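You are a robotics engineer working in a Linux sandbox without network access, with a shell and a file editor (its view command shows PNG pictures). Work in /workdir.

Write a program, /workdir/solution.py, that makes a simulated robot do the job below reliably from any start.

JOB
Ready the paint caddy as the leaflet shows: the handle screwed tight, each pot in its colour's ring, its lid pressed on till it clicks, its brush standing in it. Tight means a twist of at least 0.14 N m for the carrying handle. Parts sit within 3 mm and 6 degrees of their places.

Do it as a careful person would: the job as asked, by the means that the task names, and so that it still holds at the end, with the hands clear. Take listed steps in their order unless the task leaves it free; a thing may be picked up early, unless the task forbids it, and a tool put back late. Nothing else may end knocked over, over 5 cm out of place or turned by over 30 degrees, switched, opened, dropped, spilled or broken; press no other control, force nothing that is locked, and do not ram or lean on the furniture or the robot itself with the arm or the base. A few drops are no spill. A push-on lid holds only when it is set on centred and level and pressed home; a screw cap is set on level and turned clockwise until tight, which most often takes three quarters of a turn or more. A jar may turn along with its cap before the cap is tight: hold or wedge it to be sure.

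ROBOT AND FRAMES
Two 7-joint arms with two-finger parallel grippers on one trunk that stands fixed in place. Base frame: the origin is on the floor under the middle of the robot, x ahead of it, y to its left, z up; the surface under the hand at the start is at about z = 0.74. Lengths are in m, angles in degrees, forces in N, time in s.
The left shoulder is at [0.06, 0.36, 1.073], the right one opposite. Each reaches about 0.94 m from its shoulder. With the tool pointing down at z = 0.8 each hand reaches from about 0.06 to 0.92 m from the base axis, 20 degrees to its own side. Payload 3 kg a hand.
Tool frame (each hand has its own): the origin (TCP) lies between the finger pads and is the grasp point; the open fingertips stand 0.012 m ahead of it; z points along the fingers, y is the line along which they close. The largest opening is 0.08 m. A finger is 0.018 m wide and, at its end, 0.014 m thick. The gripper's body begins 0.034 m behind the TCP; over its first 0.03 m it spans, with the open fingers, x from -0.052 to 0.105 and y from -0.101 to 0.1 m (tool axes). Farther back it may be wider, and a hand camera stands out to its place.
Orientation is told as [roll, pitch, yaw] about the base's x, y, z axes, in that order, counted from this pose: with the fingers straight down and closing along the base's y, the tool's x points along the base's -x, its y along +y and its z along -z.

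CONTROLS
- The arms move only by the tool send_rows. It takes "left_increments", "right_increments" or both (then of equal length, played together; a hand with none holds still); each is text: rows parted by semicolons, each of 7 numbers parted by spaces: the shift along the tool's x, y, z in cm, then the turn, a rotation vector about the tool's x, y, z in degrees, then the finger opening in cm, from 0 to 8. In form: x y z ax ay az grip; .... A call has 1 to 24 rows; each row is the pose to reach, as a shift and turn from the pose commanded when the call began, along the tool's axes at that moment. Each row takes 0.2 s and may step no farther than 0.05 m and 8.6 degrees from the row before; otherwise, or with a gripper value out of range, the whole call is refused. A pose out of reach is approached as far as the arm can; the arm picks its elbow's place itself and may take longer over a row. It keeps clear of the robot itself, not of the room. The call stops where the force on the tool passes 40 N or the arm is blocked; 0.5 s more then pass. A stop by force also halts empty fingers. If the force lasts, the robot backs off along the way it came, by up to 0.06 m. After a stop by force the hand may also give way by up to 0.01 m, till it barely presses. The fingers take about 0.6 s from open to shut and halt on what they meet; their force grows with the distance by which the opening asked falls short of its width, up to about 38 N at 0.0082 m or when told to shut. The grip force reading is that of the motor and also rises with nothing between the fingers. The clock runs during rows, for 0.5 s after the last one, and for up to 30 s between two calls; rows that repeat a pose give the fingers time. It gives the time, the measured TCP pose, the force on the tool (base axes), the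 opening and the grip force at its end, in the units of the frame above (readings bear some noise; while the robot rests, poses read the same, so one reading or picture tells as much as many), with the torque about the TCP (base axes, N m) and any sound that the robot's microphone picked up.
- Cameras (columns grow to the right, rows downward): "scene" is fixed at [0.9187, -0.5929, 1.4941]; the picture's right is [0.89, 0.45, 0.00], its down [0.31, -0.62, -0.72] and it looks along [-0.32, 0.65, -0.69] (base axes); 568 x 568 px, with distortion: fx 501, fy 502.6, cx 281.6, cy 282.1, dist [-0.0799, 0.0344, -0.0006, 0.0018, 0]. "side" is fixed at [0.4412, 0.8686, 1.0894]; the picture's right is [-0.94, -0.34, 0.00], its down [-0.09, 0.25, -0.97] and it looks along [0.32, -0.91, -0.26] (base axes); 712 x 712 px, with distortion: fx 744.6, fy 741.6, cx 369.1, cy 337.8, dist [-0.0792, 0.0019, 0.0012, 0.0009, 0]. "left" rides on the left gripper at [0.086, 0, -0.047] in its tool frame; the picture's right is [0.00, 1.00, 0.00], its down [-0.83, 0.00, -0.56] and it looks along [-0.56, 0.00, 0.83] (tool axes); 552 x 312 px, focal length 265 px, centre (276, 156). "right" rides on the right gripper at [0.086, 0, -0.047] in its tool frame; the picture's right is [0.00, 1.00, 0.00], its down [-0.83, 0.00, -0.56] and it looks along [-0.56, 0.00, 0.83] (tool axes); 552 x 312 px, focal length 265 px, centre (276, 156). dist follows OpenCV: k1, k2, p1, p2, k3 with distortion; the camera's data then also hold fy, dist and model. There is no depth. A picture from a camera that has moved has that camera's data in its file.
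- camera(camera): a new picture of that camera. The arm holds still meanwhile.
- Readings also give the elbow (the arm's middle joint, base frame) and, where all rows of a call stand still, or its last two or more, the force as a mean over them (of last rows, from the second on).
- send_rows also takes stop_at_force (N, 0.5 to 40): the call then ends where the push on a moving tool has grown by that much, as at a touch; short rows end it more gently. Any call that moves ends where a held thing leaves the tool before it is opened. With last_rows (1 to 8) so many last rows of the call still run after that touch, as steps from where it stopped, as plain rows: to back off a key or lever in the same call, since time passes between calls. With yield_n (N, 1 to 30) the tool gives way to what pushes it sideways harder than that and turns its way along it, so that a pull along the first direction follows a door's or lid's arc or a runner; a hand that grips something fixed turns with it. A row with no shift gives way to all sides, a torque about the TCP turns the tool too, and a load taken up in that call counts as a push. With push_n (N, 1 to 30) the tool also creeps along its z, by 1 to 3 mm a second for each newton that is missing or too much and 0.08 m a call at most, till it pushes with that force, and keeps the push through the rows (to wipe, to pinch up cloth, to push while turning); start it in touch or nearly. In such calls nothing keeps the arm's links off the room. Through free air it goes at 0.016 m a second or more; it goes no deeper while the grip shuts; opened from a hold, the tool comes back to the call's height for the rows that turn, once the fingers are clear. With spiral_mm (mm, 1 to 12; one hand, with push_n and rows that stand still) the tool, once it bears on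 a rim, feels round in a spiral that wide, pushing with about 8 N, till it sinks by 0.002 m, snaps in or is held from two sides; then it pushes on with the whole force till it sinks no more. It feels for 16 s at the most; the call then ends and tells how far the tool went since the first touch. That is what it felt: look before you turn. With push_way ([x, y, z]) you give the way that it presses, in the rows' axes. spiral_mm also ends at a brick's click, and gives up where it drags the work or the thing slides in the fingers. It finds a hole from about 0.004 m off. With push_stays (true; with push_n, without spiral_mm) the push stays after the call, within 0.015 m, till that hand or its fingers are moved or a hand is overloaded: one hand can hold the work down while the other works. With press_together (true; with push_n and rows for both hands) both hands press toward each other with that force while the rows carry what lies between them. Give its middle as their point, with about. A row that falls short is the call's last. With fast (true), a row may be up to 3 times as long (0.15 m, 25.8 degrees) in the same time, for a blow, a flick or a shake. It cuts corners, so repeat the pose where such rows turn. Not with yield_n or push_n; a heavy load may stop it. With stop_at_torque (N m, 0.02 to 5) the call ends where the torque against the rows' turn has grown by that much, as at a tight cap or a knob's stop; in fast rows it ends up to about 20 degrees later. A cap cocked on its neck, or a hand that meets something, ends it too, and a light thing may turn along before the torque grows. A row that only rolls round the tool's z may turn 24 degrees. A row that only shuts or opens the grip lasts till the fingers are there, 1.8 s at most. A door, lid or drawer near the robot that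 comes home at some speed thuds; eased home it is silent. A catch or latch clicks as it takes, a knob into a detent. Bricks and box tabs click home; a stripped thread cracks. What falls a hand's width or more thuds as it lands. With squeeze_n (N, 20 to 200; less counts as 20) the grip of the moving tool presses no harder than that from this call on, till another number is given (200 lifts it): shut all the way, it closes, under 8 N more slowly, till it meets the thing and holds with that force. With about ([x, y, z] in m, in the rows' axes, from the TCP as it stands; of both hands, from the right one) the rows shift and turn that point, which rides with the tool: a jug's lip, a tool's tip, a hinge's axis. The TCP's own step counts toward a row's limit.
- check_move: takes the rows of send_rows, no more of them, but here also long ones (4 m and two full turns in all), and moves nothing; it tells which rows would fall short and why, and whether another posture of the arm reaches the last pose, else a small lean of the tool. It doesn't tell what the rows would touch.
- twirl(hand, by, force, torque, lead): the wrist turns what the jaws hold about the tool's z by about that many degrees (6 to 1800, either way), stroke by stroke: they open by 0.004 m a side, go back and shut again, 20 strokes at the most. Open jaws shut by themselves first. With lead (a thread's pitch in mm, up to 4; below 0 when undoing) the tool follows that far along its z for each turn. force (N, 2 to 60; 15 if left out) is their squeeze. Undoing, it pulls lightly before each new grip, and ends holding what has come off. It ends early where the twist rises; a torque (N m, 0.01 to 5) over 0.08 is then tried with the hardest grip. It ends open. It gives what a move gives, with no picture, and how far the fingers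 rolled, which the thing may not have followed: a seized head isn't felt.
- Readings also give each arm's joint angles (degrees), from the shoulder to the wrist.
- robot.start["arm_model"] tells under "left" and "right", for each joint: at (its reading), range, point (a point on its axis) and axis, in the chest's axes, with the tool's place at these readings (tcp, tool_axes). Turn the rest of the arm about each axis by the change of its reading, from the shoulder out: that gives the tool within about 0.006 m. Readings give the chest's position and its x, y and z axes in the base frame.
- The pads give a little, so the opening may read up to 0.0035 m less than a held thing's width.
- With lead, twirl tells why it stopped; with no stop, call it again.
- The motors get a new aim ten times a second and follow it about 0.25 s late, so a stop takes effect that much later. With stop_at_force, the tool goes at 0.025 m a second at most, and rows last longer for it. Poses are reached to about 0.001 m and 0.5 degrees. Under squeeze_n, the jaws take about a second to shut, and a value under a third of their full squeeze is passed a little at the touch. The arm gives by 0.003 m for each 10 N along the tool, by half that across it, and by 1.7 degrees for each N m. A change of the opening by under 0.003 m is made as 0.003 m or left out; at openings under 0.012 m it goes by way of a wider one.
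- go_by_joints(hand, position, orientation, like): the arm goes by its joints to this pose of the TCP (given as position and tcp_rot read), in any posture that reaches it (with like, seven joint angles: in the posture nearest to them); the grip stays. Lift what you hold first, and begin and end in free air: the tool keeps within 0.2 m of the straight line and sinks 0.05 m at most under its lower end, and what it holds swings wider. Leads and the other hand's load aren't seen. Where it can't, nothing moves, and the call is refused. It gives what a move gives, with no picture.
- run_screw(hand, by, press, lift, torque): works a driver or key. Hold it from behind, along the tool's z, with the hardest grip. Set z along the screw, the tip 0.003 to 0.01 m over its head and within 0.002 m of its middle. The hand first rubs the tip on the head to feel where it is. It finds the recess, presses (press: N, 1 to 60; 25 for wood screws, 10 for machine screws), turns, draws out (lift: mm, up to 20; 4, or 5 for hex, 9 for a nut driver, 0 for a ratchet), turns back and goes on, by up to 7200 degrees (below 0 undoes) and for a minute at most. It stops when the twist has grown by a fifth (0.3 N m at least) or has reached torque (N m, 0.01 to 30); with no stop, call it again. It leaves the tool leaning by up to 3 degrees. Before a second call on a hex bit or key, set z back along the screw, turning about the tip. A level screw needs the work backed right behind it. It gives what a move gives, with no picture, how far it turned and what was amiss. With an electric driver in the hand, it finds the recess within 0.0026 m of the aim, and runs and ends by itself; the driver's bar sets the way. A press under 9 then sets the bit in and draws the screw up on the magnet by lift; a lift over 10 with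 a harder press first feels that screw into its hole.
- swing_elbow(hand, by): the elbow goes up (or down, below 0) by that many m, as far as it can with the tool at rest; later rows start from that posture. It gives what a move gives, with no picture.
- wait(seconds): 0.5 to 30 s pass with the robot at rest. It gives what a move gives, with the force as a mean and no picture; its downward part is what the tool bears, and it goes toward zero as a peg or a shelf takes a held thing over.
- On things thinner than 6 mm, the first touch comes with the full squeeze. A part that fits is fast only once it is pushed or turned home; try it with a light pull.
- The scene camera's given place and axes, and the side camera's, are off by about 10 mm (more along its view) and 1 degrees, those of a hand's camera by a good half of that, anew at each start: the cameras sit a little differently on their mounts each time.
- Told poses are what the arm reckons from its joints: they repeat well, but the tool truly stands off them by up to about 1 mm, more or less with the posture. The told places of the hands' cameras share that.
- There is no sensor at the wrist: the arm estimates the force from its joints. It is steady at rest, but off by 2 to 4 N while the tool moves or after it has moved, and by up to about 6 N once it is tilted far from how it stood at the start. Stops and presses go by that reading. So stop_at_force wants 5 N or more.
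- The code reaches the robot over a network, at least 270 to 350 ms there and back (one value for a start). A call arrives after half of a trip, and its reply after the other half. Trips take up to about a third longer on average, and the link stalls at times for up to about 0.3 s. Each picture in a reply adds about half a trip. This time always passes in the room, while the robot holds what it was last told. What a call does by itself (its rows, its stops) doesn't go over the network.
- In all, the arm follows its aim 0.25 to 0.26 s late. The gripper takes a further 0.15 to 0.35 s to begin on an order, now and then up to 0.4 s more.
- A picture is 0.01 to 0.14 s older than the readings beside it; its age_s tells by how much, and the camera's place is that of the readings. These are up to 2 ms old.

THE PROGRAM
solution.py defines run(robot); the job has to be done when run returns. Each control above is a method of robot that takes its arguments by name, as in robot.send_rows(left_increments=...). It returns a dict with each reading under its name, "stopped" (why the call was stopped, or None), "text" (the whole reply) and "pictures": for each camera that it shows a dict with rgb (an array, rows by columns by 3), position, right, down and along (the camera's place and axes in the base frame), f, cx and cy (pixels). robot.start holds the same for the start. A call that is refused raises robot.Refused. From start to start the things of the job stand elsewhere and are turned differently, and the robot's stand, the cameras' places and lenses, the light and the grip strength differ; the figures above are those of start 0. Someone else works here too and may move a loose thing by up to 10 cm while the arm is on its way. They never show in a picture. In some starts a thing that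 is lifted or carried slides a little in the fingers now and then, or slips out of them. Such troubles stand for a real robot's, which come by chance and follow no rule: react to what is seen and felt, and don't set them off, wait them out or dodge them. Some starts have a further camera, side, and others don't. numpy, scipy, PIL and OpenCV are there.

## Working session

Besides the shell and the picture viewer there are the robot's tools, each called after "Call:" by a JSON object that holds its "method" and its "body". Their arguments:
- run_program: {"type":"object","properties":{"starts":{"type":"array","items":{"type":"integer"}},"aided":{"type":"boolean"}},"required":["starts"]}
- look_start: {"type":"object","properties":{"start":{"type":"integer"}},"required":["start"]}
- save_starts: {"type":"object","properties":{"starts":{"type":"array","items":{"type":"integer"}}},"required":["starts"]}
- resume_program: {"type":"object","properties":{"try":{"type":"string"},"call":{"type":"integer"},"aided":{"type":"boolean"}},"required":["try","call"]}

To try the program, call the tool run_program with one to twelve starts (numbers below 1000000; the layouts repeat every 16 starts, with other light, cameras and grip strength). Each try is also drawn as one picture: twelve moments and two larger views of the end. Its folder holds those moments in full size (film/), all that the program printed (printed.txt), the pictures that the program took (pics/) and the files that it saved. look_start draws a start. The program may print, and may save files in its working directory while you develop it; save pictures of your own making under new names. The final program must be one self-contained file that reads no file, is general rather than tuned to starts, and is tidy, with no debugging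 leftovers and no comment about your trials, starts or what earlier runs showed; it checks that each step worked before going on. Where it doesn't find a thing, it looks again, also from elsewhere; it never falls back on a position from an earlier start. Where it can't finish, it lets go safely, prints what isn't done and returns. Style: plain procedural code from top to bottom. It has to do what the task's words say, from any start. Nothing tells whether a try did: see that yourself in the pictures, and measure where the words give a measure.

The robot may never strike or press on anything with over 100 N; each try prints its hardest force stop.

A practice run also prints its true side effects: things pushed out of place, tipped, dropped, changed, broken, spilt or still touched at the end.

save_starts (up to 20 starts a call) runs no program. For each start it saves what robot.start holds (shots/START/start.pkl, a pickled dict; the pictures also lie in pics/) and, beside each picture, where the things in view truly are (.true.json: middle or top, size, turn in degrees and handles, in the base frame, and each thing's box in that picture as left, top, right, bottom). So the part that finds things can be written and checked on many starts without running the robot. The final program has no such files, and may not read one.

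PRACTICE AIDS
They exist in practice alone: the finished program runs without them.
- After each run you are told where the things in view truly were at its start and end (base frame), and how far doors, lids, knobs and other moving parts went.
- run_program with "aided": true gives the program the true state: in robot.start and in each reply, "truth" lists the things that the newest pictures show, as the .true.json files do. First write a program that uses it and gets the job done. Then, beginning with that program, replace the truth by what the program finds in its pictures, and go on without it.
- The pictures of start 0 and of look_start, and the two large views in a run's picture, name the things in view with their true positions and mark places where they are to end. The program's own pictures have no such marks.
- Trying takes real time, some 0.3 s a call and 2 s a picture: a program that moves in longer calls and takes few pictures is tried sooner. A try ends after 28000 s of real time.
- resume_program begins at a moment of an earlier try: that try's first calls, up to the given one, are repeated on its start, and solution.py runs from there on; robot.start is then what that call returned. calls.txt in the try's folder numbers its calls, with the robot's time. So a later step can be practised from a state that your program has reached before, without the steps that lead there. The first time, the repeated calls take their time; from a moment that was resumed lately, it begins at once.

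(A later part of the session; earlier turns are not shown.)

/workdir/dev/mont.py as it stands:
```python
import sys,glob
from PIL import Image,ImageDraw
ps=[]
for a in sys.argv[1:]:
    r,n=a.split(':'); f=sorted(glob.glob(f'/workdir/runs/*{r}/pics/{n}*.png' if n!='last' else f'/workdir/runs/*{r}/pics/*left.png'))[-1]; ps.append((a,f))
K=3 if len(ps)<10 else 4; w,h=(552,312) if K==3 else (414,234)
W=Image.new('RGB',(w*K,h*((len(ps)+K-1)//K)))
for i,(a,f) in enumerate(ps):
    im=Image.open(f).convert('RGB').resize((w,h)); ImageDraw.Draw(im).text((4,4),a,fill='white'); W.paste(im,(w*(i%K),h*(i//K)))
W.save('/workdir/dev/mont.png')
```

Call:
{"method": "run_program", "body": {"starts": [5008,5009,5010,5011,5012,5013,5014,5015]}}

```text
start 5008: the program ran to its end; ended at 654 s after 358 calls; force stops 0; side effects: none; picture: runs/039_start5008/film.png
truly, at the start (base frame, m): paint caddy block middle [0.69, 0.083, 0.762], turned 152.0 degrees; red paint pot middle [0.729, 0.407, 0.771], turned 114.0 degrees; stubby red brush middle [0.826, -0.234, 0.811], turned -88.0 degrees; yellow paint pot middle [0.675, 0.344, 0.771], turned -100.0 degrees; stubby yellow brush middle [0.676, -0.24, 0.811], turned -88.0 degrees; blue paint pot middle [0.844, 0.411, 0.771], turned -100.0 degrees; stubby blue brush middle [0.751, -0.237, 0.811], turned -88.0 degrees; carrying handle middle [0.822, 0.314, 0.819], turned 80.0 degrees; red funnel lid middle [0.747, -0.134, 0.755], turned 92.0 degrees; yellow funnel lid middle [0.662, -0.142, 0.755], turned 92.0 degrees; blue funnel lid middle [0.833, -0.134, 0.755], turned 92.0 degrees; lid and brush tray middle [0.749, -0.179, 0.764], turned -88.0 degrees; paint pot tray middle [0.751, 0.376, 0.749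], turned -100.0 degrees
truly, at the end (base frame, m): paint caddy block middle [0.694, 0.087, 0.762], turned 147.0 degrees; red paint pot middle [0.765, 0.097, 0.779], turned 114.0 degrees; stubby red brush middle [0.765, 0.097, 0.823], turned -78.0 degrees; yellow paint pot middle [0.668, 0.049, 0.779], turned -98.0 degrees; stubby yellow brush middle [0.669, 0.049, 0.823], turned -48.0 degrees; blue paint pot middle [0.674, 0.156, 0.779], turned -99.0 degrees; stubby blue brush middle [0.674, 0.157, 0.823], turned -88.0 degrees; carrying handle middle [0.703, 0.1, 0.846], turned -135.0 degrees; red funnel lid middle [0.765, 0.097, 0.81], turned 22.0 degrees; yellow funnel lid middle [0.668, 0.049, 0.81], turned 113.0 degrees; blue funnel lid middle [0.674, 0.156, 0.81], turned 112.0 degrees
The paint caddy is ready.

start 5009: the program ran to its end; ended at 602 s after 342 calls; force stops 0; side effects: none; picture: runs/039_start5009/film.png
truly, at the start (base frame, m): paint caddy block middle [0.675, 0.139, 0.762], turned 152.0 degrees; red paint pot middle [0.689, 0.489, 0.771], turned 40.0 degrees; stubby red brush middle [0.787, -0.177, 0.811], turned -87.0 degrees; yellow paint pot middle [0.615, 0.394, 0.771], turned -97.0 degrees; stubby yellow brush middle [0.637, -0.185, 0.811], turned -87.0 degrees; blue paint pot middle [0.781, 0.468, 0.771], turned -97.0 degrees; stubby blue brush middle [0.712, -0.181, 0.811], turned -87.0 degrees; carrying handle middle [0.763, 0.37, 0.819], turned 83.0 degrees; red funnel lid middle [0.703, -0.12, 0.755], turned -124.0 degrees; yellow funnel lid middle [0.621, -0.087, 0.755], turned 93.0 degrees; blue funnel lid middle [0.793, -0.076, 0.755], turned 93.0 degrees; lid and brush tray middle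 [0.709, -0.123, 0.764], turned -87.0 degrees; paint pot tray middle [0.69, 0.429, 0.749], turned -97.0 degrees
truly, at the end (base frame, m): paint caddy block middle [0.675, 0.14, 0.762], turned 154.0 degrees; red paint pot middle [0.744, 0.158, 0.779], turned 59.0 degrees; stubby red brush middle [0.744, 0.157, 0.824], turned 176.0 degrees; yellow paint pot middle [0.655, 0.098, 0.779], turned -107.0 degrees; stubby yellow brush middle [0.656, 0.099, 0.823], turned -87.0 degrees; blue paint pot middle [0.648, 0.206, 0.779], turned -108.0 degrees; stubby blue brush middle [0.648, 0.206, 0.823], turned -87.0 degrees; carrying handle middle [0.682, 0.154, 0.846], turned -75.0 degrees; red funnel lid middle [0.744, 0.158, 0.81], turned 175.0 degrees; yellow funnel lid middle [0.655, 0.098, 0.81], turned 122.0 degrees; blue funnel lid middle [0.648, 0.206, 0.81], turned 113.0 degrees; yellow painting shirt middle [0.597, 0.908, 0.772], its own corners (two of the hem, then the upper outer ends) [[0.58, 0.862, 0.741], [0.585, 0.927, 0.741], [0.58, 0.994, 0.741], [0.638, 0.847, 0.741]], the middle of its top edge [0.59, 0.949, 0.774], 19% lying open
The paint caddy is ready.

start 5010: the program ran to its end; ended at 514 s after 297 calls; force stops 0; side effects: none; picture: runs/039_start5010/film.png
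truly, at the start (base frame, m): paint caddy block middle [0.657, 0.212, 0.762], turned 23.0 degrees; red paint pot middle [0.609, 0.493, 0.771], turned -14.0 degrees; stubby red brush middle [0.728, -0.122, 0.811], turned -94.0 degrees; yellow paint pot middle [0.594, 0.411, 0.771], turned -87.0 degrees; stubby yellow brush middle [0.578, -0.111, 0.811], turned -94.0 degrees; blue paint pot middle [0.745, 0.513, 0.771], turned -87.0 degrees; stubby blue brush middle [0.653, -0.117, 0.811], turned -94.0 degrees; carrying handle middle [0.744, 0.413, 0.819], turned 93.0 degrees; red funnel lid middle [0.649, -0.056, 0.755], turned 105.0 degrees; yellow funnel lid middle [0.574, -0.012, 0.755], turned 86.0 degrees; blue funnel lid middle [0.746, -0.023, 0.755], turned 86.0 degrees; lid and brush tray middle [0.657, -0.059, 0.764], turned -94.0 degrees; paint caddy leaflet middle [0.92, 0.226, 0.873], turned -89.0 degrees; paint pot tray middle [0.662, 0.459, 0.749], turned -87.0 degrees
truly, at the end (base frame, m): paint caddy block middle [0.662, 0.217, 0.762], turned 15.0 degrees; red paint pot middle [0.623, 0.159, 0.779], turned 4.0 degrees; stubby red brush middle [0.623, 0.158, 0.823], turned -95.0 degrees; yellow paint pot middle [0.65, 0.261, 0.779], turned -67.0 degrees; stubby yellow brush middle [0.65, 0.261, 0.823], turned -94.0 degrees; blue paint pot middle [0.726, 0.186, 0.779], turned -97.0 degrees; stubby blue brush middle [0.725, 0.186, 0.823], turned -144.0 degrees; carrying handle middle [0.666, 0.202, 0.846], turned 166.0 degrees; red funnel lid middle [0.623, 0.159, 0.81], turned 163.0 degrees; yellow funnel lid middle [0.65, 0.261, 0.81], turned 84.0 degrees; blue funnel lid middle [0.726, 0.186, 0.81], turned -25.0 degrees; paint pot tray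 middle [0.662, 0.459, 0.749], turned -87.0 degrees
The paint caddy is ready.

start 5011: the program ran to its end; ended at 603 s after 339 calls; force stops 0; side effects: none; picture: runs/039_start5011/film.png
truly, at the start (base frame, m): paint caddy block middle [0.65, 0.186, 0.762], turned 76.0 degrees; red paint pot middle [0.665, 0.446, 0.771], turned -112.0 degrees; stubby red brush middle [0.74, -0.132, 0.811], turned -87.0 degrees; yellow paint pot middle [0.596, 0.445, 0.771], turned -87.0 degrees; stubby yellow brush middle [0.591, -0.14, 0.811], turned -87.0 degrees; blue paint pot middle [0.746, 0.546, 0.771], turned -87.0 degrees; stubby blue brush middle [0.666, -0.136, 0.811], turned -87.0 degrees; carrying handle middle [0.746, 0.446, 0.819], turned 93.0 degrees; red funnel lid middle [0.653, -0.03, 0.755], turned -74.0 degrees; yellow funnel lid middle [0.575, -0.043, 0.755], turned 93.0 degrees; blue funnel lid middle [0.746, -0.032, 0.755], turned 93.0 degrees; lid and brush tray middle [0.663, -0.078, 0.764], turned -87.0 degrees; paint pot tray middle [0.664, 0.493, 0.749], turned -87.0 degrees; paint caddy leaflet middle [0.915, 0.2, 0.873], turned -90.0 degrees
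truly, at the end (base frame, m): paint caddy block middle [0.651, 0.187, 0.762], turned 74.0 degrees; red paint pot middle [0.681, 0.122, 0.779], turned -162.0 degrees; stubby red brush middle [0.68, 0.123, 0.824], turned -18.0 degrees; yellow paint pot middle [0.605, 0.2, 0.779], turned -87.0 degrees; stubby yellow brush middle [0.605, 0.201, 0.823], turned -87.0 degrees; blue paint pot middle [0.71, 0.227, 0.779], turned -88.0 degrees; stubby blue brush middle [0.709, 0.227, 0.823], turned -87.0 degrees; carrying handle middle [0.666, 0.183, 0.846], turned -99.0 degrees; red funnel lid middle [0.681, 0.122, 0.81], turned -144.0 degrees; yellow funnel lid middle [0.605, 0.2, 0.81], turned 114.0 degrees; blue funnel lid middle [0.71, 0.227, 0.81], turned 45.0 degrees; yellow painting shirt middle [0.547, 0.958, 0.772], its own corners (two of the hem, then the upper outer ends) [[0.53, 0.912, 0.741], [0.535, 0.977, 0.741], [0.53, 1.044, 0.741], [0.588, 0.897, 0.741]], the middle of its top edge [0.54, 0.999, 0.774], 19% lying open; paint pot tray middle [0.664, 0.493, 0.749], turned -87.0 degrees
The paint caddy is ready.

start 5012: the program ran to its end; ended at 570 s after 318 calls; force stops 0; side effects: none; picture: runs/039_start5012/film.png
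truly, at the start (base frame, m): paint caddy block middle [0.648, 0.16, 0.762], turned -179.0 degrees; red paint pot middle [0.657, 0.466, 0.771], turned 156.0 degrees; stubby red brush middle [0.79, -0.188, 0.811], turned -90.0 degrees; yellow paint pot middle [0.645, 0.385, 0.771], turned -90.0 degrees; stubby yellow brush middle [0.64, -0.188, 0.811], turned -90.0 degrees; blue paint pot middle [0.8, 0.48, 0.771], turned -90.0 degrees; stubby blue brush middle [0.715, -0.188, 0.811], turned -90.0 degrees; carrying handle middle [0.795, 0.38, 0.819], turned 90.0 degrees; red funnel lid middle [0.708, -0.076, 0.755], turned 108.0 degrees; yellow funnel lid middle [0.629, -0.09, 0.755], turned 90.0 degrees; blue funnel lid middle [0.801, -0.088, 0.755], turned 90.0 degrees; lid and brush tray middle [0.715, -0.13, 0.764], turned -90.0 degrees; paint caddy leaflet middle [0.969, 0.182, 0.873], turned -89.0 degrees; paint pot tray middle [0.715, 0.43, 0.749], turned -90.0 degrees
truly, at the end (base frame, m): paint caddy block middle [0.643, 0.157, 0.762], turned 173.0 degrees; red paint pot middle [0.702, 0.197, 0.779], turned 155.0 degrees; stubby red brush middle [0.702, 0.197, 0.823], turned -162.0 degrees; yellow paint pot middle [0.637, 0.11, 0.779], turned -90.0 degrees; stubby yellow brush middle [0.637, 0.11, 0.823], turned -70.0 degrees; blue paint pot middle [0.595, 0.21, 0.779], turned -90.0 degrees; stubby blue brush middle [0.596, 0.21, 0.824], turned -89.0 degrees; carrying handle middle [0.644, 0.173, 0.846], turned -117.0 degrees; red funnel lid middle [0.702, 0.197, 0.81], turned 115.0 degrees; yellow funnel lid middle [0.637, 0.11, 0.81], turned 130.0 degrees; blue funnel lid middle [0.595, 0.21, 0.81], turned 139.0 degrees; yellow painting shirt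 middle [0.597, 0.908, 0.772], its own corners (two of the hem, then the upper outer ends) [[0.58, 0.862, 0.741], [0.585, 0.927, 0.741], [0.58, 0.994, 0.741], [0.638, 0.847, 0.741]], the middle of its top edge [0.59, 0.949, 0.774], 19% lying open; white tub middle [0.39, 1.0, 0.76], turned -90.0 degrees
The paint caddy is ready.

start 5013: the program ran to its end; ended at 532 s after 311 calls; force stops 0; side effects: none; picture: runs/039_start5013/film.png
truly, at the start (base frame, m): paint caddy block middle [0.635, 0.111, 0.762], turned 107.0 degrees; red paint pot middle [0.611, 0.428, 0.771], turned -97.0 degrees; stubby red brush middle [0.734, -0.224, 0.811], turned -88.0 degrees; yellow paint pot middle [0.59, 0.325, 0.771], turned -86.0 degrees; stubby yellow brush middle [0.584, -0.23, 0.811], turned -88.0 degrees; blue paint pot middle [0.737, 0.432, 0.771], turned -86.0 degrees; stubby blue brush middle [0.659, -0.227, 0.811], turned -88.0 degrees; carrying handle middle [0.74, 0.332, 0.819], turned 94.0 degrees; red funnel lid middle [0.655, -0.124, 0.755], turned 92.0 degrees; yellow funnel lid middle [0.569, -0.133, 0.755], turned 92.0 degrees; blue funnel lid middle [0.741, -0.124, 0.755], turned 92.0 degrees; lid and brush tray middle [0.657, -0.169, 0.764], turned -88.0 degrees; paint caddy leaflet middle [0.915, 0.1, 0.873], turned -90.0 degrees; paint pot tray middle [0.656, 0.376, 0.749], turned -86.0 degrees
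truly, at the end (base frame, m): paint caddy block middle [0.638, 0.114, 0.762], turned 105.0 degrees; red paint pot middle [0.696, 0.074, 0.779], turned -127.0 degrees; stubby red brush middle [0.696, 0.074, 0.823], turned -88.0 degrees; yellow paint pot middle [0.594, 0.102, 0.779], turned -76.0 degrees; stubby yellow brush middle [0.594, 0.102, 0.823], turned -88.0 degrees; blue paint pot middle [0.67, 0.178, 0.779], turned -86.0 degrees; stubby blue brush middle [0.67, 0.179, 0.823], turned -107.0 degrees; carrying handle middle [0.653, 0.118, 0.846], turned -107.0 degrees; red funnel lid middle [0.696, 0.074, 0.81], turned -28.0 degrees; yellow funnel lid middle [0.594, 0.102, 0.81], turned 92.0 degrees; blue funnel lid middle [0.67, 0.178, 0.81], turned 72.0 degrees; yellow painting shirt middle [0.547, 0.858, 0.772], its own corners (two of the hem, then the upper outer ends) [[0.53, 0.812, 0.741], [0.535, 0.877, 0.741], [0.53, 0.944, 0.741], [0.588, 0.797, 0.741]], the middle of its top edge [0.54, 0.899, 0.774], 19% lying open; orange dabber middle [0.371, 0.919, 0.769], turned -90.0 degrees; white tub middle [0.34, 0.95, 0.76], turned -90.0 degrees
The paint caddy is ready.

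start 5014: the program ran to its end; ended at 510 s after 297 calls; force stops 0; side effects: none; picture: runs/039_start5014/film.png
truly, at the start (base frame, m): paint caddy block middle [0.627, 0.159, 0.762], turned -159.0 degrees; red paint pot middle [0.661, 0.428, 0.771], turned -170.0 degrees; stubby red brush middle [0.736, -0.178, 0.811], turned -86.0 degrees; yellow paint pot middle [0.584, 0.426, 0.771], turned -93.0 degrees; stubby yellow brush middle [0.586, -0.188, 0.811], turned -86.0 degrees; blue paint pot middle [0.744, 0.512, 0.771], turned -93.0 degrees; stubby blue brush middle [0.661, -0.183, 0.811], turned -86.0 degrees; carrying handle middle [0.733, 0.412, 0.819], turned 87.0 degrees; red funnel lid middle [0.654, -0.08, 0.755], turned 94.0 degrees; yellow funnel lid middle [0.568, -0.091, 0.755], turned 94.0 degrees; blue funnel lid middle [0.74, -0.078, 0.755], turned 94.0 degrees; lid and brush tray middle [0.657, -0.125, 0.764], turned -86.0 degrees; paint caddy leaflet middle [0.915, 0.15, 0.873], turned -90.0 degrees; paint pot tray middle [0.656, 0.467, 0.749], turned -93.0 degrees
truly, at the end (base frame, m): paint caddy block middle [0.628, 0.159, 0.762], turned -159.0 degrees; red paint pot middle [0.662, 0.221, 0.779], turned -171.0 degrees; stubby red brush middle [0.661, 0.22, 0.823], turned -135.0 degrees; yellow paint pot middle [0.644, 0.115, 0.779], turned -133.0 degrees; stubby yellow brush middle [0.643, 0.115, 0.824], turned -146.0 degrees; blue paint pot middle [0.561, 0.183, 0.779], turned -94.0 degrees; stubby blue brush middle [0.561, 0.183, 0.823], turned -87.0 degrees; carrying handle middle [0.622, 0.173, 0.846], turned -169.0 degrees; red funnel lid middle [0.662, 0.221, 0.81], turned 94.0 degrees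; yellow funnel lid middle [0.644, 0.115, 0.81], turned 34.0 degrees; blue funnel lid middle [0.561, 0.183, 0.81], turned 74.0 degrees; purple dabber middle [0.32, 0.88, 0.765], turned -90.0 degrees; yellow painting shirt middle [0.547, 0.908, 0.772], its own corners (two of the hem, then the upper outer ends) [[0.53, 0.862, 0.741], [0.535, 0.927, 0.741], [0.53, 0.994, 0.741], [0.588, 0.847, 0.741]], the middle of its top edge [0.54, 0.949, 0.774], 19% lying open; orange dabber middle [0.371, 0.969, 0.769], turned -90.0 degrees; white tub middle [0.34, 1.0, 0.76], turned -90.0 degrees; paint pot tray middle [0.656, 0.467, 0.749], turned -93.0 degrees
The paint caddy is ready.

start 5015: the program ran to its end; ended at 549 s after 327 calls; force stops 0; side effects: none; picture: runs/039_start5015/film.png
truly, at the start (base frame, m): paint caddy block middle [0.669, 0.207, 0.762], turned 138.0 degrees; red paint pot middle [0.66, 0.523, 0.771], turned 131.0 degrees; stubby red brush middle [0.79, -0.138, 0.811], turned -90.0 degrees; yellow paint pot middle [0.645, 0.435, 0.771], turned -90.0 degrees; stubby yellow brush middle [0.64, -0.138, 0.811], turned -90.0 degrees; blue paint pot middle [0.8, 0.53, 0.771], turned -90.0 degrees; stubby blue brush middle [0.715, -0.138, 0.811], turned -90.0 degrees; carrying handle middle [0.795, 0.43, 0.819], turned 90.0 degrees; red funnel lid middle [0.715, -0.035, 0.755], turned 90.0 degrees; yellow funnel lid middle [0.629, -0.04, 0.755], turned 90.0 degrees; blue funnel lid middle [0.801, -0.038, 0.755], turned 90.0 degrees; lid and brush tray middle [0.715, -0.08, 0.764], turned -90.0 degrees; paint caddy leaflet middle [0.963, 0.202, 0.873], turned -90.0 degrees; paint pot tray middle [0.715, 0.48, 0.749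], turned -90.0 degrees
truly, at the end (base frame, m): paint caddy block middle [0.668, 0.206, 0.762], turned 134.0 degrees; red paint pot middle [0.739, 0.2, 0.779], turned 129.0 degrees; stubby red brush middle [0.739, 0.199, 0.823], turned 159.0 degrees; yellow paint pot middle [0.635, 0.175, 0.779], turned -80.0 degrees; stubby yellow brush middle [0.635, 0.175, 0.823], turned -91.0 degrees; blue paint pot middle [0.663, 0.277, 0.779], turned -93.0 degrees; stubby blue brush middle [0.663, 0.276, 0.823], turned -89.0 degrees; carrying handle middle [0.679, 0.217, 0.846], turned -30.0 degrees; red funnel lid middle [0.739, 0.2, 0.81], turned -22.0 degrees; yellow funnel lid middle [0.635, 0.175, 0.81], turned 90.0 degrees; blue funnel lid middle [0.663, 0.277, 0.81], turned 86.0 degrees; purple dabber middle [0.37, 0.93, 0.765], turned -90.0 degrees; yellow painting shirt middle [0.597, 0.958, 0.772], its own corners (two of the hem, then the upper outer ends) [[0.58, 0.912, 0.741], [0.585, 0.977, 0.741], [0.58, 1.044, 0.741], [0.638, 0.897, 0.741]], the middle of its top edge [0.59, 0.999, 0.774], 19% lying open; orange dabber middle [0.421, 1.019, 0.769], turned -90.0 degrees
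The paint caddy is ready.
```

```bash
cd /workdir && python3 dev/mont.py $(for i in $(seq 5000 5015); do echo start$i:last; done)
```

```text
(no output)
```

View /workdir/dev/mont.png

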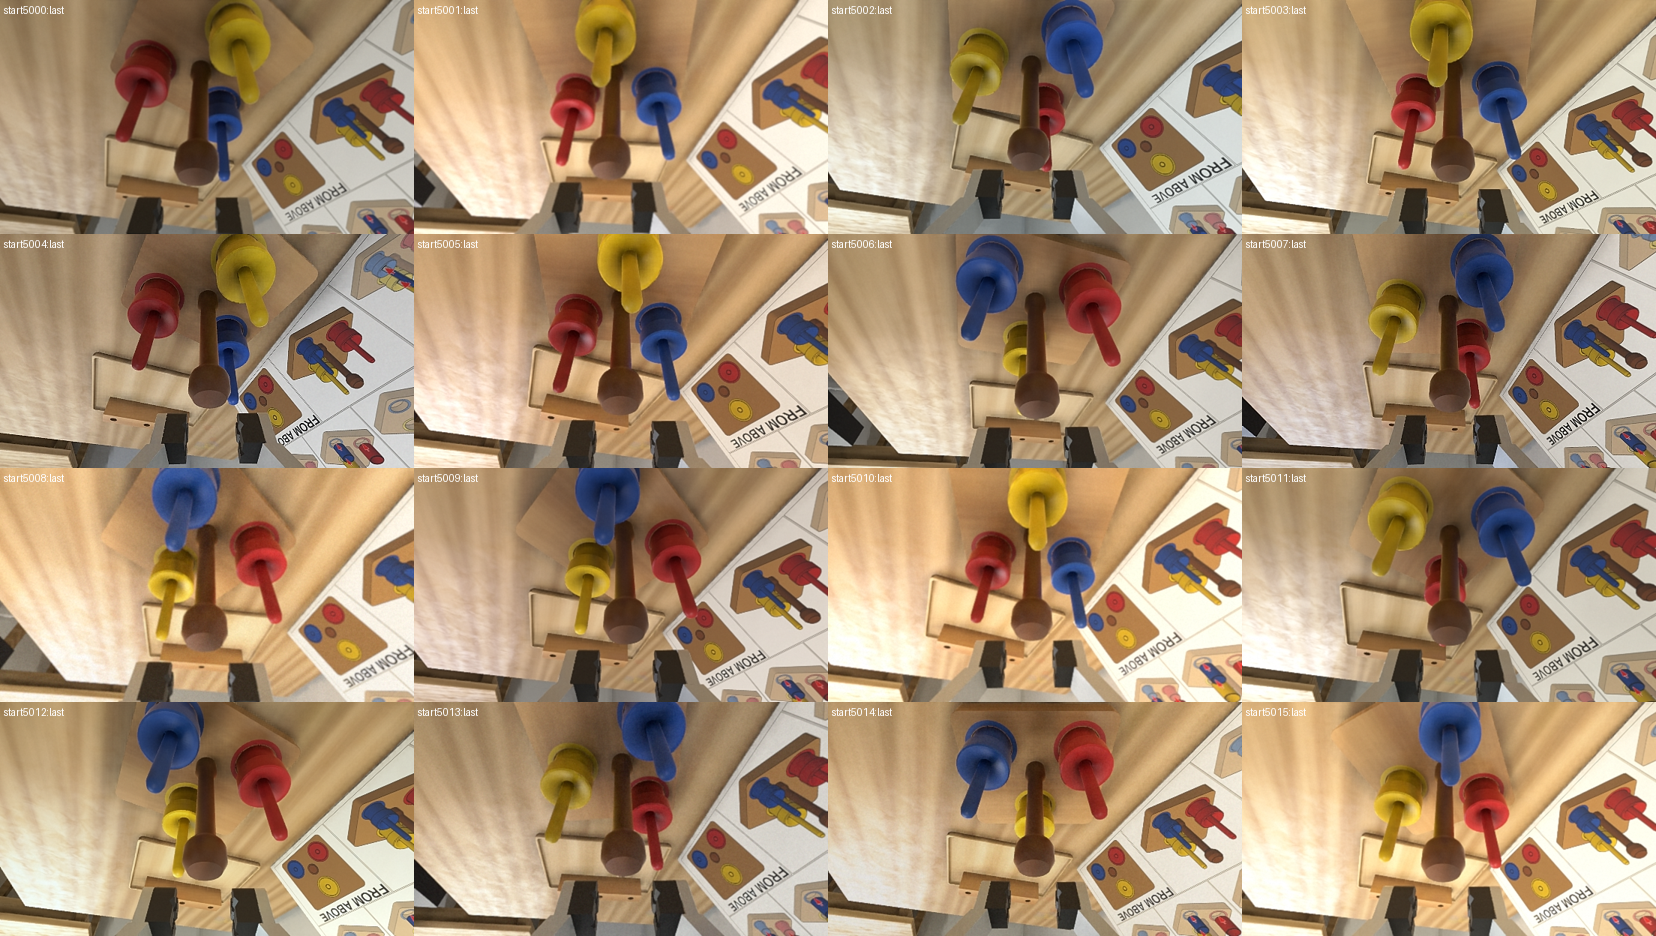

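Call:
{"method": "run_program", "body": {"starts": [61003,72114,83225,94336,105447,216558,327669,438770,549881,650992]}}

```text
start 61003: the program ran to its end; ended at 641 s after 366 calls; force stops 0; side effects: none; picture: runs/040_start61003/film.png
truly, at the start (base frame, m): paint caddy block middle [0.708, 0.184, 0.762], turned 30.0 degrees; red paint pot middle [0.761, 0.49, 0.771], turned -92.0 degrees; stubby red brush middle [0.84, -0.188, 0.811], turned -90.0 degrees; yellow paint pot middle [0.69, 0.399, 0.771], turned -92.0 degrees; stubby yellow brush middle [0.69, -0.188, 0.811], turned -90.0 degrees; blue paint pot middle [0.848, 0.489, 0.771], turned -92.0 degrees; stubby blue brush middle [0.765, -0.188, 0.811], turned -90.0 degrees; carrying handle middle [0.84, 0.389, 0.819], turned 88.0 degrees; red funnel lid middle [0.765, -0.085, 0.755], turned 90.0 degrees; yellow funnel lid middle [0.679, -0.09, 0.755], turned 90.0 degrees; blue funnel lid middle [0.851, -0.088, 0.755], turned 90.0 degrees; lid and brush tray middle [0.765, -0.13, 0.764], turned -90.0 degrees
truly, at the end (base frame, m): paint caddy block middle [0.709, 0.184, 0.762], turned 28.0 degrees; red paint pot middle [0.684, 0.117, 0.779], turned -100.0 degrees; stubby red brush middle [0.684, 0.117, 0.823], turned -90.0 degrees; yellow paint pot middle [0.686, 0.225, 0.779], turned -61.0 degrees; stubby yellow brush middle [0.686, 0.225, 0.823], turned -90.0 degrees; blue paint pot middle [0.779, 0.169, 0.779], turned 174.0 degrees; stubby blue brush middle [0.779, 0.169, 0.823], turned 180.0 degrees; carrying handle middle [0.716, 0.171, 0.846], turned -42.0 degrees; red funnel lid middle [0.684, 0.117, 0.81], turned 139.0 degrees; yellow funnel lid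 middle [0.686, 0.225, 0.81], turned 91.0 degrees; blue funnel lid middle [0.779, 0.169, 0.81], turned 88.0 degrees
red pot: it slipped out of the fingers
The paint caddy is ready.

start 72114: the program ran to its end; ended at 538 s after 316 calls; force stops 0; side effects: none; picture: runs/040_start72114/film.png
truly, at the start (base frame, m): paint caddy block middle [0.657, 0.212, 0.762], turned 23.0 degrees; red paint pot middle [0.609, 0.493, 0.771], turned -14.0 degrees; stubby red brush middle [0.728, -0.122, 0.811], turned -94.0 degrees; yellow paint pot middle [0.594, 0.411, 0.771], turned -87.0 degrees; stubby yellow brush middle [0.578, -0.111, 0.811], turned -94.0 degrees; blue paint pot middle [0.745, 0.513, 0.771], turned -87.0 degrees; stubby blue brush middle [0.653, -0.117, 0.811], turned -94.0 degrees; carrying handle middle [0.744, 0.413, 0.819], turned 93.0 degrees; red funnel lid middle [0.649, -0.056, 0.755], turned 105.0 degrees; yellow funnel lid middle [0.574, -0.012, 0.755], turned 86.0 degrees; blue funnel lid middle [0.746, -0.023, 0.755], turned 86.0 degrees; lid and brush tray middle [0.657, -0.059, 0.764], turned -94.0 degrees; paint pot tray middle [0.662, 0.459, 0.749], turned -87.0 degrees; paint caddy leaflet middle [0.92, 0.226, 0.873], turned -89.0 degrees
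truly, at the end (base frame, m): paint caddy block middle [0.658, 0.212, 0.762], turned 17.0 degrees; red paint pot middle [0.621, 0.152, 0.779], turned 5.0 degrees; stubby red brush middle [0.622, 0.151, 0.823], turned -94.0 degrees; yellow paint pot middle [0.645, 0.257, 0.779], turned -67.0 degrees; stubby yellow brush middle [0.645, 0.256, 0.823], turned -95.0 degrees; blue paint pot middle [0.723, 0.184, 0.779], turned -88.0 degrees; stubby blue brush middle [0.723, 0.184, 0.823], turned -144.0 degrees; carrying handle middle [0.663, 0.197, 0.846], turned -33.0 degrees; red funnel lid middle [0.621, 0.152, 0.81], turned -176.0 degrees; yellow funnel lid middle [0.645, 0.257, 0.81], turned 86.0 degrees; blue funnel lid middle [0.723, 0.184, 0.81], turned -13.0 degrees; paint pot tray middle [0.662, 0.459, 0.749], turned -87.0 degrees
The paint caddy is ready.

start 83225: the program ran to its end; ended at 549 s after 307 calls; force stops 0; side effects: none; picture: runs/040_start83225/film.png
truly, at the start (base frame, m): paint caddy block middle [0.667, 0.117, 0.762], turned 15.0 degrees; red paint pot middle [0.712, 0.431, 0.771], turned -74.0 degrees; stubby red brush middle [0.777, -0.229, 0.811], turned -85.0 degrees; yellow paint pot middle [0.635, 0.344, 0.771], turned -78.0 degrees; stubby yellow brush middle [0.628, -0.241, 0.811], turned -85.0 degrees; blue paint pot middle [0.768, 0.468, 0.771], turned -78.0 degrees; stubby blue brush middle [0.702, -0.235, 0.811], turned -85.0 degrees; carrying handle middle [0.783, 0.369, 0.819], turned 102.0 degrees; red funnel lid middle [0.682, -0.14, 0.755], turned 0.0 degrees; yellow funnel lid middle [0.609, -0.144, 0.755], turned 95.0 degrees; blue funnel lid middle [0.78, -0.128, 0.755], turned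 95.0 degrees; paint pot tray middle [0.694, 0.402, 0.749], turned -78.0 degrees; lid and brush tray middle [0.698, -0.177, 0.764], turned -85.0 degrees; paint caddy leaflet middle [0.965, 0.1, 0.873], turned -90.0 degrees
truly, at the end (base frame, m): paint caddy block middle [0.669, 0.118, 0.762], turned 14.0 degrees; red paint pot middle [0.628, 0.061, 0.779], turned -74.0 degrees; stubby red brush middle [0.628, 0.061, 0.823], turned -85.0 degrees; yellow paint pot middle [0.658, 0.164, 0.779], turned -79.0 degrees; stubby yellow brush middle [0.659, 0.163, 0.823], turned -85.0 degrees; blue paint pot middle [0.732, 0.086, 0.779], turned -99.0 degrees; stubby blue brush middle [0.732, 0.086, 0.823], turned -74.0 degrees; carrying handle middle [0.673, 0.103, 0.846], turned -100.0 degrees; red funnel lid middle [0.628, 0.061, 0.81], turned 50.0 degrees; yellow funnel lid middle [0.658, 0.164, 0.81], turned 95.0 degrees; blue funnel lid middle [0.732, 0.086, 0.81], turned -127.0 degrees; purple dabber middle [0.37, 0.83, 0.765], turned -90.0 degrees; orange dabber middle [0.421, 0.919, 0.769], turned -90.0 degrees; yellow painting shirt middle [0.597, 0.858, 0.772], its own corners (two of the hem, then the upper outer ends) [[0.58, 0.812, 0.741], [0.585, 0.877, 0.741], [0.58, 0.944, 0.741], [0.638, 0.797, 0.741]], the middle of its top edge [0.59, 0.899, 0.774], 19% lying open; white tub middle [0.39, 0.95, 0.76], turned -90.0 degrees
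The paint caddy is ready.

start 94336: the program ran to its end; ended at 633 s after 338 calls; force stops 0; side effects: none; picture: runs/040_start94336/film.png
truly, at the start (base frame, m): paint caddy block middle [0.69, 0.083, 0.762], turned 152.0 degrees; red paint pot middle [0.729, 0.407, 0.771], turned 114.0 degrees; stubby red brush middle [0.826, -0.234, 0.811], turned -88.0 degrees; yellow paint pot middle [0.675, 0.344, 0.771], turned -100.0 degrees; stubby yellow brush middle [0.676, -0.24, 0.811], turned -88.0 degrees; blue paint pot middle [0.844, 0.411, 0.771], turned -100.0 degrees; stubby blue brush middle [0.751, -0.237, 0.811], turned -88.0 degrees; carrying handle middle [0.822, 0.314, 0.819], turned 80.0 degrees; red funnel lid middle [0.747, -0.134, 0.755], turned 92.0 degrees; yellow funnel lid middle [0.662, -0.142, 0.755], turned 92.0 degrees; blue funnel lid middle [0.833, -0.134, 0.755], turned 92.0 degrees; lid and brush tray middle [0.749, -0.179, 0.764], turned -88.0 degrees; paint pot tray middle [0.751, 0.376, 0.749], turned -100.0 degrees
truly, at the end (base frame, m): paint caddy block middle [0.692, 0.085, 0.762], turned 151.0 degrees; red paint pot middle [0.762, 0.1, 0.779], turned 113.0 degrees; stubby red brush middle [0.762, 0.101, 0.823], turned -77.0 degrees; yellow paint pot middle [0.669, 0.043, 0.779], turned -88.0 degrees; stubby yellow brush middle [0.669, 0.043, 0.823], turned -48.0 degrees; blue paint pot middle [0.668, 0.151, 0.779], turned -99.0 degrees; stubby blue brush middle [0.667, 0.151, 0.823], turned -87.0 degrees; carrying handle middle [0.7, 0.098, 0.846], turned -91.0 degrees; red funnel lid middle [0.762, 0.1, 0.81], turned 54.0 degrees; yellow funnel lid middle [0.669, 0.043, 0.81], turned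 112.0 degrees; blue funnel lid middle [0.668, 0.151, 0.81], turned 104.0 degrees; yellow painting shirt middle [0.647, 0.858, 0.772], its own corners (two of the hem, then the upper outer ends) [[0.63, 0.812, 0.741], [0.635, 0.877, 0.741], [0.63, 0.944, 0.741], [0.688, 0.798, 0.741]], the middle of its top edge [0.64, 0.899, 0.774], 19% lying open
red lid: it isn't seen where it was
The paint caddy is ready.

start 105447: the program ran to its end; ended at 526 s after 304 calls; force stops 0; side effects: none; picture: runs/040_start105447/film.png
truly, at the start (base frame, m): paint caddy block middle [0.669, 0.207, 0.762], turned 138.0 degrees; red paint pot middle [0.66, 0.523, 0.771], turned 131.0 degrees; stubby red brush middle [0.79, -0.138, 0.811], turned -90.0 degrees; yellow paint pot middle [0.645, 0.435, 0.771], turned -90.0 degrees; stubby yellow brush middle [0.64, -0.138, 0.811], turned -90.0 degrees; blue paint pot middle [0.8, 0.53, 0.771], turned -90.0 degrees; stubby blue brush middle [0.715, -0.138, 0.811], turned -90.0 degrees; carrying handle middle [0.795, 0.43, 0.819], turned 90.0 degrees; red funnel lid middle [0.715, -0.035, 0.755], turned 90.0 degrees; yellow funnel lid middle [0.629, -0.04, 0.755], turned 90.0 degrees; blue funnel lid middle [0.801, -0.038, 0.755], turned 90.0 degrees; lid and brush tray middle [0.715, -0.08, 0.764], turned -90.0 degrees; paint pot tray middle [0.715, 0.48, 0.749], turned -90.0 degrees
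truly, at the end (base frame, m): paint caddy block middle [0.667, 0.205, 0.762], turned 136.0 degrees; red paint pot middle [0.738, 0.201, 0.779], turned 131.0 degrees; stubby red brush middle [0.738, 0.201, 0.823], turned 159.0 degrees; yellow paint pot middle [0.636, 0.172, 0.779], turned -79.0 degrees; stubby yellow brush middle [0.636, 0.172, 0.823], turned -90.0 degrees; blue paint pot middle [0.661, 0.276, 0.779], turned -89.0 degrees; stubby blue brush middle [0.661, 0.276, 0.823], turned -90.0 degrees; carrying handle middle [0.678, 0.217, 0.846], turned -32.0 degrees; red funnel lid middle [0.738, 0.201, 0.81], turned 0.0 degrees; yellow funnel lid middle [0.636, 0.172, 0.81], turned 100.0 degrees; blue funnel lid middle [0.661, 0.276, 0.81], turned 90.0 degrees; purple dabber middle [0.37, 0.93, 0.765], turned -90.0 degrees; yellow painting shirt middle [0.597, 0.958, 0.772], its own corners (two of the hem, then the upper outer ends) [[0.58, 0.912, 0.741], [0.585, 0.977, 0.741], [0.58, 1.044, 0.741], [0.638, 0.897, 0.741]], the middle of its top edge [0.59, 0.999, 0.774], 19% lying open; orange dabber middle [0.421, 1.019, 0.769], turned -90.0 degrees
The paint caddy is ready.

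start 216558: the program ran to its end; ended at 697 s after 399 calls; force stops 0; side effects: none; picture: runs/040_start216558/film.png
truly, at the start (base frame, m): paint caddy block middle [0.663, 0.127, 0.762], turned -180.0 degrees; red paint pot middle [0.721, 0.418, 0.771], turned -140.0 degrees; stubby red brush middle [0.765, -0.242, 0.811], turned -92.0 degrees; yellow paint pot middle [0.641, 0.347, 0.771], turned -91.0 degrees; stubby yellow brush middle [0.616, -0.237, 0.811], turned -92.0 degrees; blue paint pot middle [0.797, 0.44, 0.771], turned -91.0 degrees; stubby blue brush middle [0.691, -0.24, 0.811], turned -92.0 degrees; carrying handle middle [0.791, 0.34, 0.819], turned 89.0 degrees; red funnel lid middle [0.693, -0.137, 0.755], turned 88.0 degrees; yellow funnel lid middle [0.607, -0.139, 0.755], turned 88.0 degrees; blue funnel lid middle [0.779, -0.142, 0.755], turned 88.0 degrees; lid and brush tray middle [0.692, -0.182, 0.764], turned -92.0 degrees; paint pot tray middle [0.712, 0.391, 0.749], turned -91.0 degrees; paint caddy leaflet middle [0.965, 0.1, 0.873], turned -90.0 degrees
truly, at the end (base frame, m): paint caddy block middle [0.666, 0.129, 0.762], turned 177.0 degrees; red paint pot middle [0.723, 0.172, 0.779], turned -161.0 degrees; stubby red brush middle [0.722, 0.172, 0.823], turned 88.0 degrees; yellow paint pot middle [0.664, 0.083, 0.779], turned -91.0 degrees; stubby yellow brush middle [0.664, 0.083, 0.824], turned -52.0 degrees; blue paint pot middle [0.615, 0.179, 0.779], turned -91.0 degrees; stubby blue brush middle [0.614, 0.179, 0.823], turned -91.0 degrees; carrying handle middle [0.667, 0.145, 0.846], turned -141.0 degrees; red funnel lid middle [0.723, 0.172, 0.81], turned 60.0 degrees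; yellow funnel lid middle [0.664, 0.083, 0.81], turned 140.0 degrees; blue funnel lid middle [0.615, 0.179, 0.81], turned 110.0 degrees; purple dabber middle [0.37, 0.83, 0.765], turned -90.0 degrees; orange dabber middle [0.421, 0.919, 0.769], turned -90.0 degrees; yellow painting shirt middle [0.597, 0.858, 0.772], its own corners (two of the hem, then the upper outer ends) [[0.58, 0.812, 0.741], [0.585, 0.877, 0.741], [0.58, 0.944, 0.741], [0.638, 0.797, 0.741]], the middle of its top edge [0.59, 0.899, 0.774], 19% lying open; white tub middle [0.39, 0.95, 0.76], turned -90.0 degrees
red lid: it isn't seen where it was
red brush: it slipped out of the fingers
The paint caddy is ready.

start 327669: the program ran to its end; ended at 553 s after 311 calls; force stops 0; side effects: none; picture: runs/040_start327669/film.png
truly, at the start (base frame, m): paint caddy block middle [0.635, 0.111, 0.762], turned 107.0 degrees; red paint pot middle [0.611, 0.428, 0.771], turned -97.0 degrees; stubby red brush middle [0.734, -0.224, 0.811], turned -88.0 degrees; yellow paint pot middle [0.59, 0.325, 0.771], turned -86.0 degrees; stubby yellow brush middle [0.584, -0.23, 0.811], turned -88.0 degrees; blue paint pot middle [0.737, 0.432, 0.771], turned -86.0 degrees; stubby blue brush middle [0.659, -0.227, 0.811], turned -88.0 degrees; carrying handle middle [0.74, 0.332, 0.819], turned 94.0 degrees; red funnel lid middle [0.655, -0.124, 0.755], turned 92.0 degrees; yellow funnel lid middle [0.569, -0.133, 0.755], turned 92.0 degrees; blue funnel lid middle [0.741, -0.124, 0.755], turned 92.0 degrees; lid and brush tray middle [0.657, -0.169, 0.764], turned -88.0 degrees
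truly, at the end (base frame, m): paint caddy block middle [0.637, 0.114, 0.762], turned 98.0 degrees; red paint pot middle [0.691, 0.066, 0.779], turned -137.0 degrees; stubby red brush middle [0.69, 0.066, 0.823], turned -88.0 degrees; yellow paint pot middle [0.592, 0.108, 0.779], turned -87.0 degrees; stubby yellow brush middle [0.592, 0.107, 0.823], turned -88.0 degrees; blue paint pot middle [0.676, 0.173, 0.779], turned -86.0 degrees; stubby blue brush middle [0.676, 0.172, 0.823], turned -118.0 degrees; carrying handle middle [0.653, 0.116, 0.846], turned -54.0 degrees; red funnel lid middle [0.691, 0.066, 0.81], turned 32.0 degrees; yellow funnel lid middle [0.592, 0.108, 0.81], turned 102.0 degrees; blue funnel lid middle [0.676, 0.173, 0.81], turned 52.0 degrees; yellow painting shirt middle [0.547, 0.858, 0.772], its own corners (two of the hem, then the upper outer ends) [[0.53, 0.812, 0.741], [0.535, 0.877, 0.741], [0.53, 0.944, 0.741], [0.588, 0.797, 0.741]], the middle of its top edge [0.54, 0.899, 0.774], 19% lying open; white tub middle [0.34, 0.95, 0.76], turned -90.0 degrees
The paint caddy is ready.

start 438770: the program ran to its end; ended at 569 s after 323 calls; force stops 0; side effects: none; picture: runs/040_start438770/film.png
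truly, at the start (base frame, m): paint caddy block middle [0.657, 0.212, 0.762], turned 23.0 degrees; red paint pot middle [0.609, 0.492, 0.771], turned -14.0 degrees; stubby red brush middle [0.728, -0.122, 0.811], turned -94.0 degrees; yellow paint pot middle [0.594, 0.411, 0.771], turned -87.0 degrees; stubby yellow brush middle [0.578, -0.111, 0.811], turned -94.0 degrees; blue paint pot middle [0.745, 0.513, 0.771], turned -87.0 degrees; stubby blue brush middle [0.653, -0.117, 0.811], turned -94.0 degrees; carrying handle middle [0.744, 0.412, 0.819], turned 93.0 degrees; red funnel lid middle [0.649, -0.056, 0.755], turned 105.0 degrees; yellow funnel lid middle [0.574, -0.013, 0.755], turned 86.0 degrees; blue funnel lid middle [0.746, -0.024, 0.755], turned 86.0 degrees; lid and brush tray middle [0.657, -0.059, 0.764], turned -94.0 degrees; paint pot tray middle [0.662, 0.459, 0.749], turned -87.0 degrees
truly, at the end (base frame, m): paint caddy block middle [0.66, 0.213, 0.762], turned 24.0 degrees; red paint pot middle [0.63, 0.148, 0.779], turned 14.0 degrees; stubby red brush middle [0.629, 0.147, 0.823], turned -84.0 degrees; yellow paint pot middle [0.642, 0.256, 0.779], turned -57.0 degrees; stubby yellow brush middle [0.641, 0.256, 0.823], turned -95.0 degrees; blue paint pot middle [0.729, 0.192, 0.779], turned -88.0 degrees; stubby blue brush middle [0.729, 0.192, 0.823], turned -144.0 degrees; carrying handle middle [0.667, 0.199, 0.846], turned -132.0 degrees; red funnel lid middle [0.63, 0.148, 0.81], turned -178.0 degrees; yellow funnel lid middle [0.642, 0.256, 0.81], turned 85.0 degrees; blue funnel lid middle [0.729, 0.192, 0.81], turned -14.0 degrees; purple dabber middle [0.32, 0.93, 0.765], turned -90.0 degrees; yellow painting shirt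 middle [0.547, 0.958, 0.772], its own corners (two of the hem, then the upper outer ends) [[0.53, 0.912, 0.741], [0.535, 0.977, 0.741], [0.53, 1.044, 0.741], [0.588, 0.897, 0.741]], the middle of its top edge [0.54, 0.999, 0.774], 19% lying open; orange dabber middle [0.371, 1.019, 0.769], turned -90.0 degrees; paint pot tray middle [0.662, 0.459, 0.749], turned -87.0 degrees
The paint caddy is ready.

start 549881: the program ran to its end; ended at 629 s after 354 calls; force stops 0; side effects: none; picture: runs/040_start549881/film.png
truly, at the start (base frame, m): paint caddy block middle [0.667, 0.117, 0.762], turned 15.0 degrees; red paint pot middle [0.712, 0.431, 0.771], turned -74.0 degrees; stubby red brush middle [0.777, -0.229, 0.811], turned -85.0 degrees; yellow paint pot middle [0.635, 0.344, 0.771], turned -78.0 degrees; stubby yellow brush middle [0.628, -0.241, 0.811], turned -85.0 degrees; blue paint pot middle [0.768, 0.468, 0.771], turned -78.0 degrees; stubby blue brush middle [0.702, -0.235, 0.811], turned -85.0 degrees; carrying handle middle [0.783, 0.369, 0.819], turned 102.0 degrees; red funnel lid middle [0.682, -0.14, 0.755], turned 0.0 degrees; yellow funnel lid middle [0.609, -0.144, 0.755], turned 95.0 degrees; blue funnel lid middle [0.78, -0.128, 0.755], turned 95.0 degrees; lid and brush tray middle [0.698, -0.177, 0.764], turned -85.0 degrees; paint pot tray middle [0.694, 0.402, 0.749], turned -78.0 degrees
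truly, at the end (base frame, m): paint caddy block middle [0.67, 0.119, 0.762], turned 7.0 degrees; red paint pot middle [0.623, 0.066, 0.779], turned -58.0 degrees; stubby red brush middle [0.623, 0.066, 0.823], turned -86.0 degrees; yellow paint pot middle [0.664, 0.165, 0.779], turned -79.0 degrees; stubby yellow brush middle [0.665, 0.165, 0.823], turned -85.0 degrees; blue paint pot middle [0.729, 0.081, 0.779], turned -97.0 degrees; stubby blue brush middle [0.729, 0.081, 0.823], turned -25.0 degrees; carrying handle middle [0.672, 0.104, 0.846], turned -47.0 degrees; red funnel lid middle [0.623, 0.066, 0.81], turned 30.0 degrees; yellow funnel lid middle [0.664, 0.165, 0.81], turned 95.0 degrees; blue funnel lid middle [0.729, 0.081, 0.81], turned -135.0 degrees
red pot: it slipped out of the fingers
The paint caddy is ready.

start 650992: the program ran to its end; ended at 782 s after 449 calls; force stops 0; side effects: none; picture: runs/040_start650992/film.png
truly, at the start (base frame, m): paint caddy block middle [0.69, 0.083, 0.762], turned 152.0 degrees; red paint pot middle [0.729, 0.407, 0.771], turned 114.0 degrees; stubby red brush middle [0.826, -0.235, 0.811], turned -88.0 degrees; yellow paint pot middle [0.675, 0.343, 0.771], turned -100.0 degrees; stubby yellow brush middle [0.676, -0.24, 0.811], turned -88.0 degrees; blue paint pot middle [0.844, 0.411, 0.771], turned -100.0 degrees; stubby blue brush middle [0.751, -0.237, 0.811], turned -88.0 degrees; carrying handle middle [0.822, 0.313, 0.819], turned 80.0 degrees; red funnel lid middle [0.747, -0.134, 0.755], turned 92.0 degrees; yellow funnel lid middle [0.661, -0.142, 0.755], turned 92.0 degrees; blue funnel lid middle [0.833, -0.134, 0.755], turned 92.0 degrees; lid and brush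 tray middle [0.749, -0.179, 0.764], turned -88.0 degrees; paint pot tray middle [0.752, 0.376, 0.749], turned -100.0 degrees
truly, at the end (base frame, m): paint caddy block middle [0.69, 0.086, 0.762], turned 147.0 degrees; red paint pot middle [0.761, 0.096, 0.779], turned 114.0 degrees; stubby red brush middle [0.761, 0.097, 0.823], turned -78.0 degrees; yellow paint pot middle [0.666, 0.048, 0.779], turned -89.0 degrees; stubby yellow brush middle [0.666, 0.046, 0.824], turned -73.0 degrees; blue paint pot middle [0.67, 0.153, 0.779], turned -99.0 degrees; stubby blue brush middle [0.67, 0.153, 0.823], turned -89.0 degrees; carrying handle middle [0.698, 0.099, 0.846], turned -135.0 degrees; red funnel lid middle [0.761, 0.097, 0.81], turned 2.0 degrees; yellow funnel lid middle [0.666, 0.048, 0.81], turned 118.0 degrees; blue funnel lid middle [0.67, 0.153, 0.81], turned 102.0 degrees; purple dabber middle [0.42, 0.83, 0.765], turned -90.0 degrees; orange dabber middle [0.471, 0.919, 0.769], turned -90.0 degrees; yellow painting shirt middle [0.647, 0.858, 0.772], its own corners (two of the hem, then the upper outer ends) [[0.63, 0.812, 0.741], [0.635, 0.877, 0.741], [0.63, 0.944, 0.741], [0.688, 0.797, 0.741]], the middle of its top edge [0.64, 0.899, 0.774], 19% lying open; white tub middle [0.44, 0.95, 0.76], turned -90.0 degrees
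blue pot: it slipped out of the fingers
yellow brush: it slipped out of the fingers
yellow brush: it isn't seen where it was
yellow brush: it isn't seen where it was
yellow brush: it isn't seen where it was
The paint caddy is ready.
```

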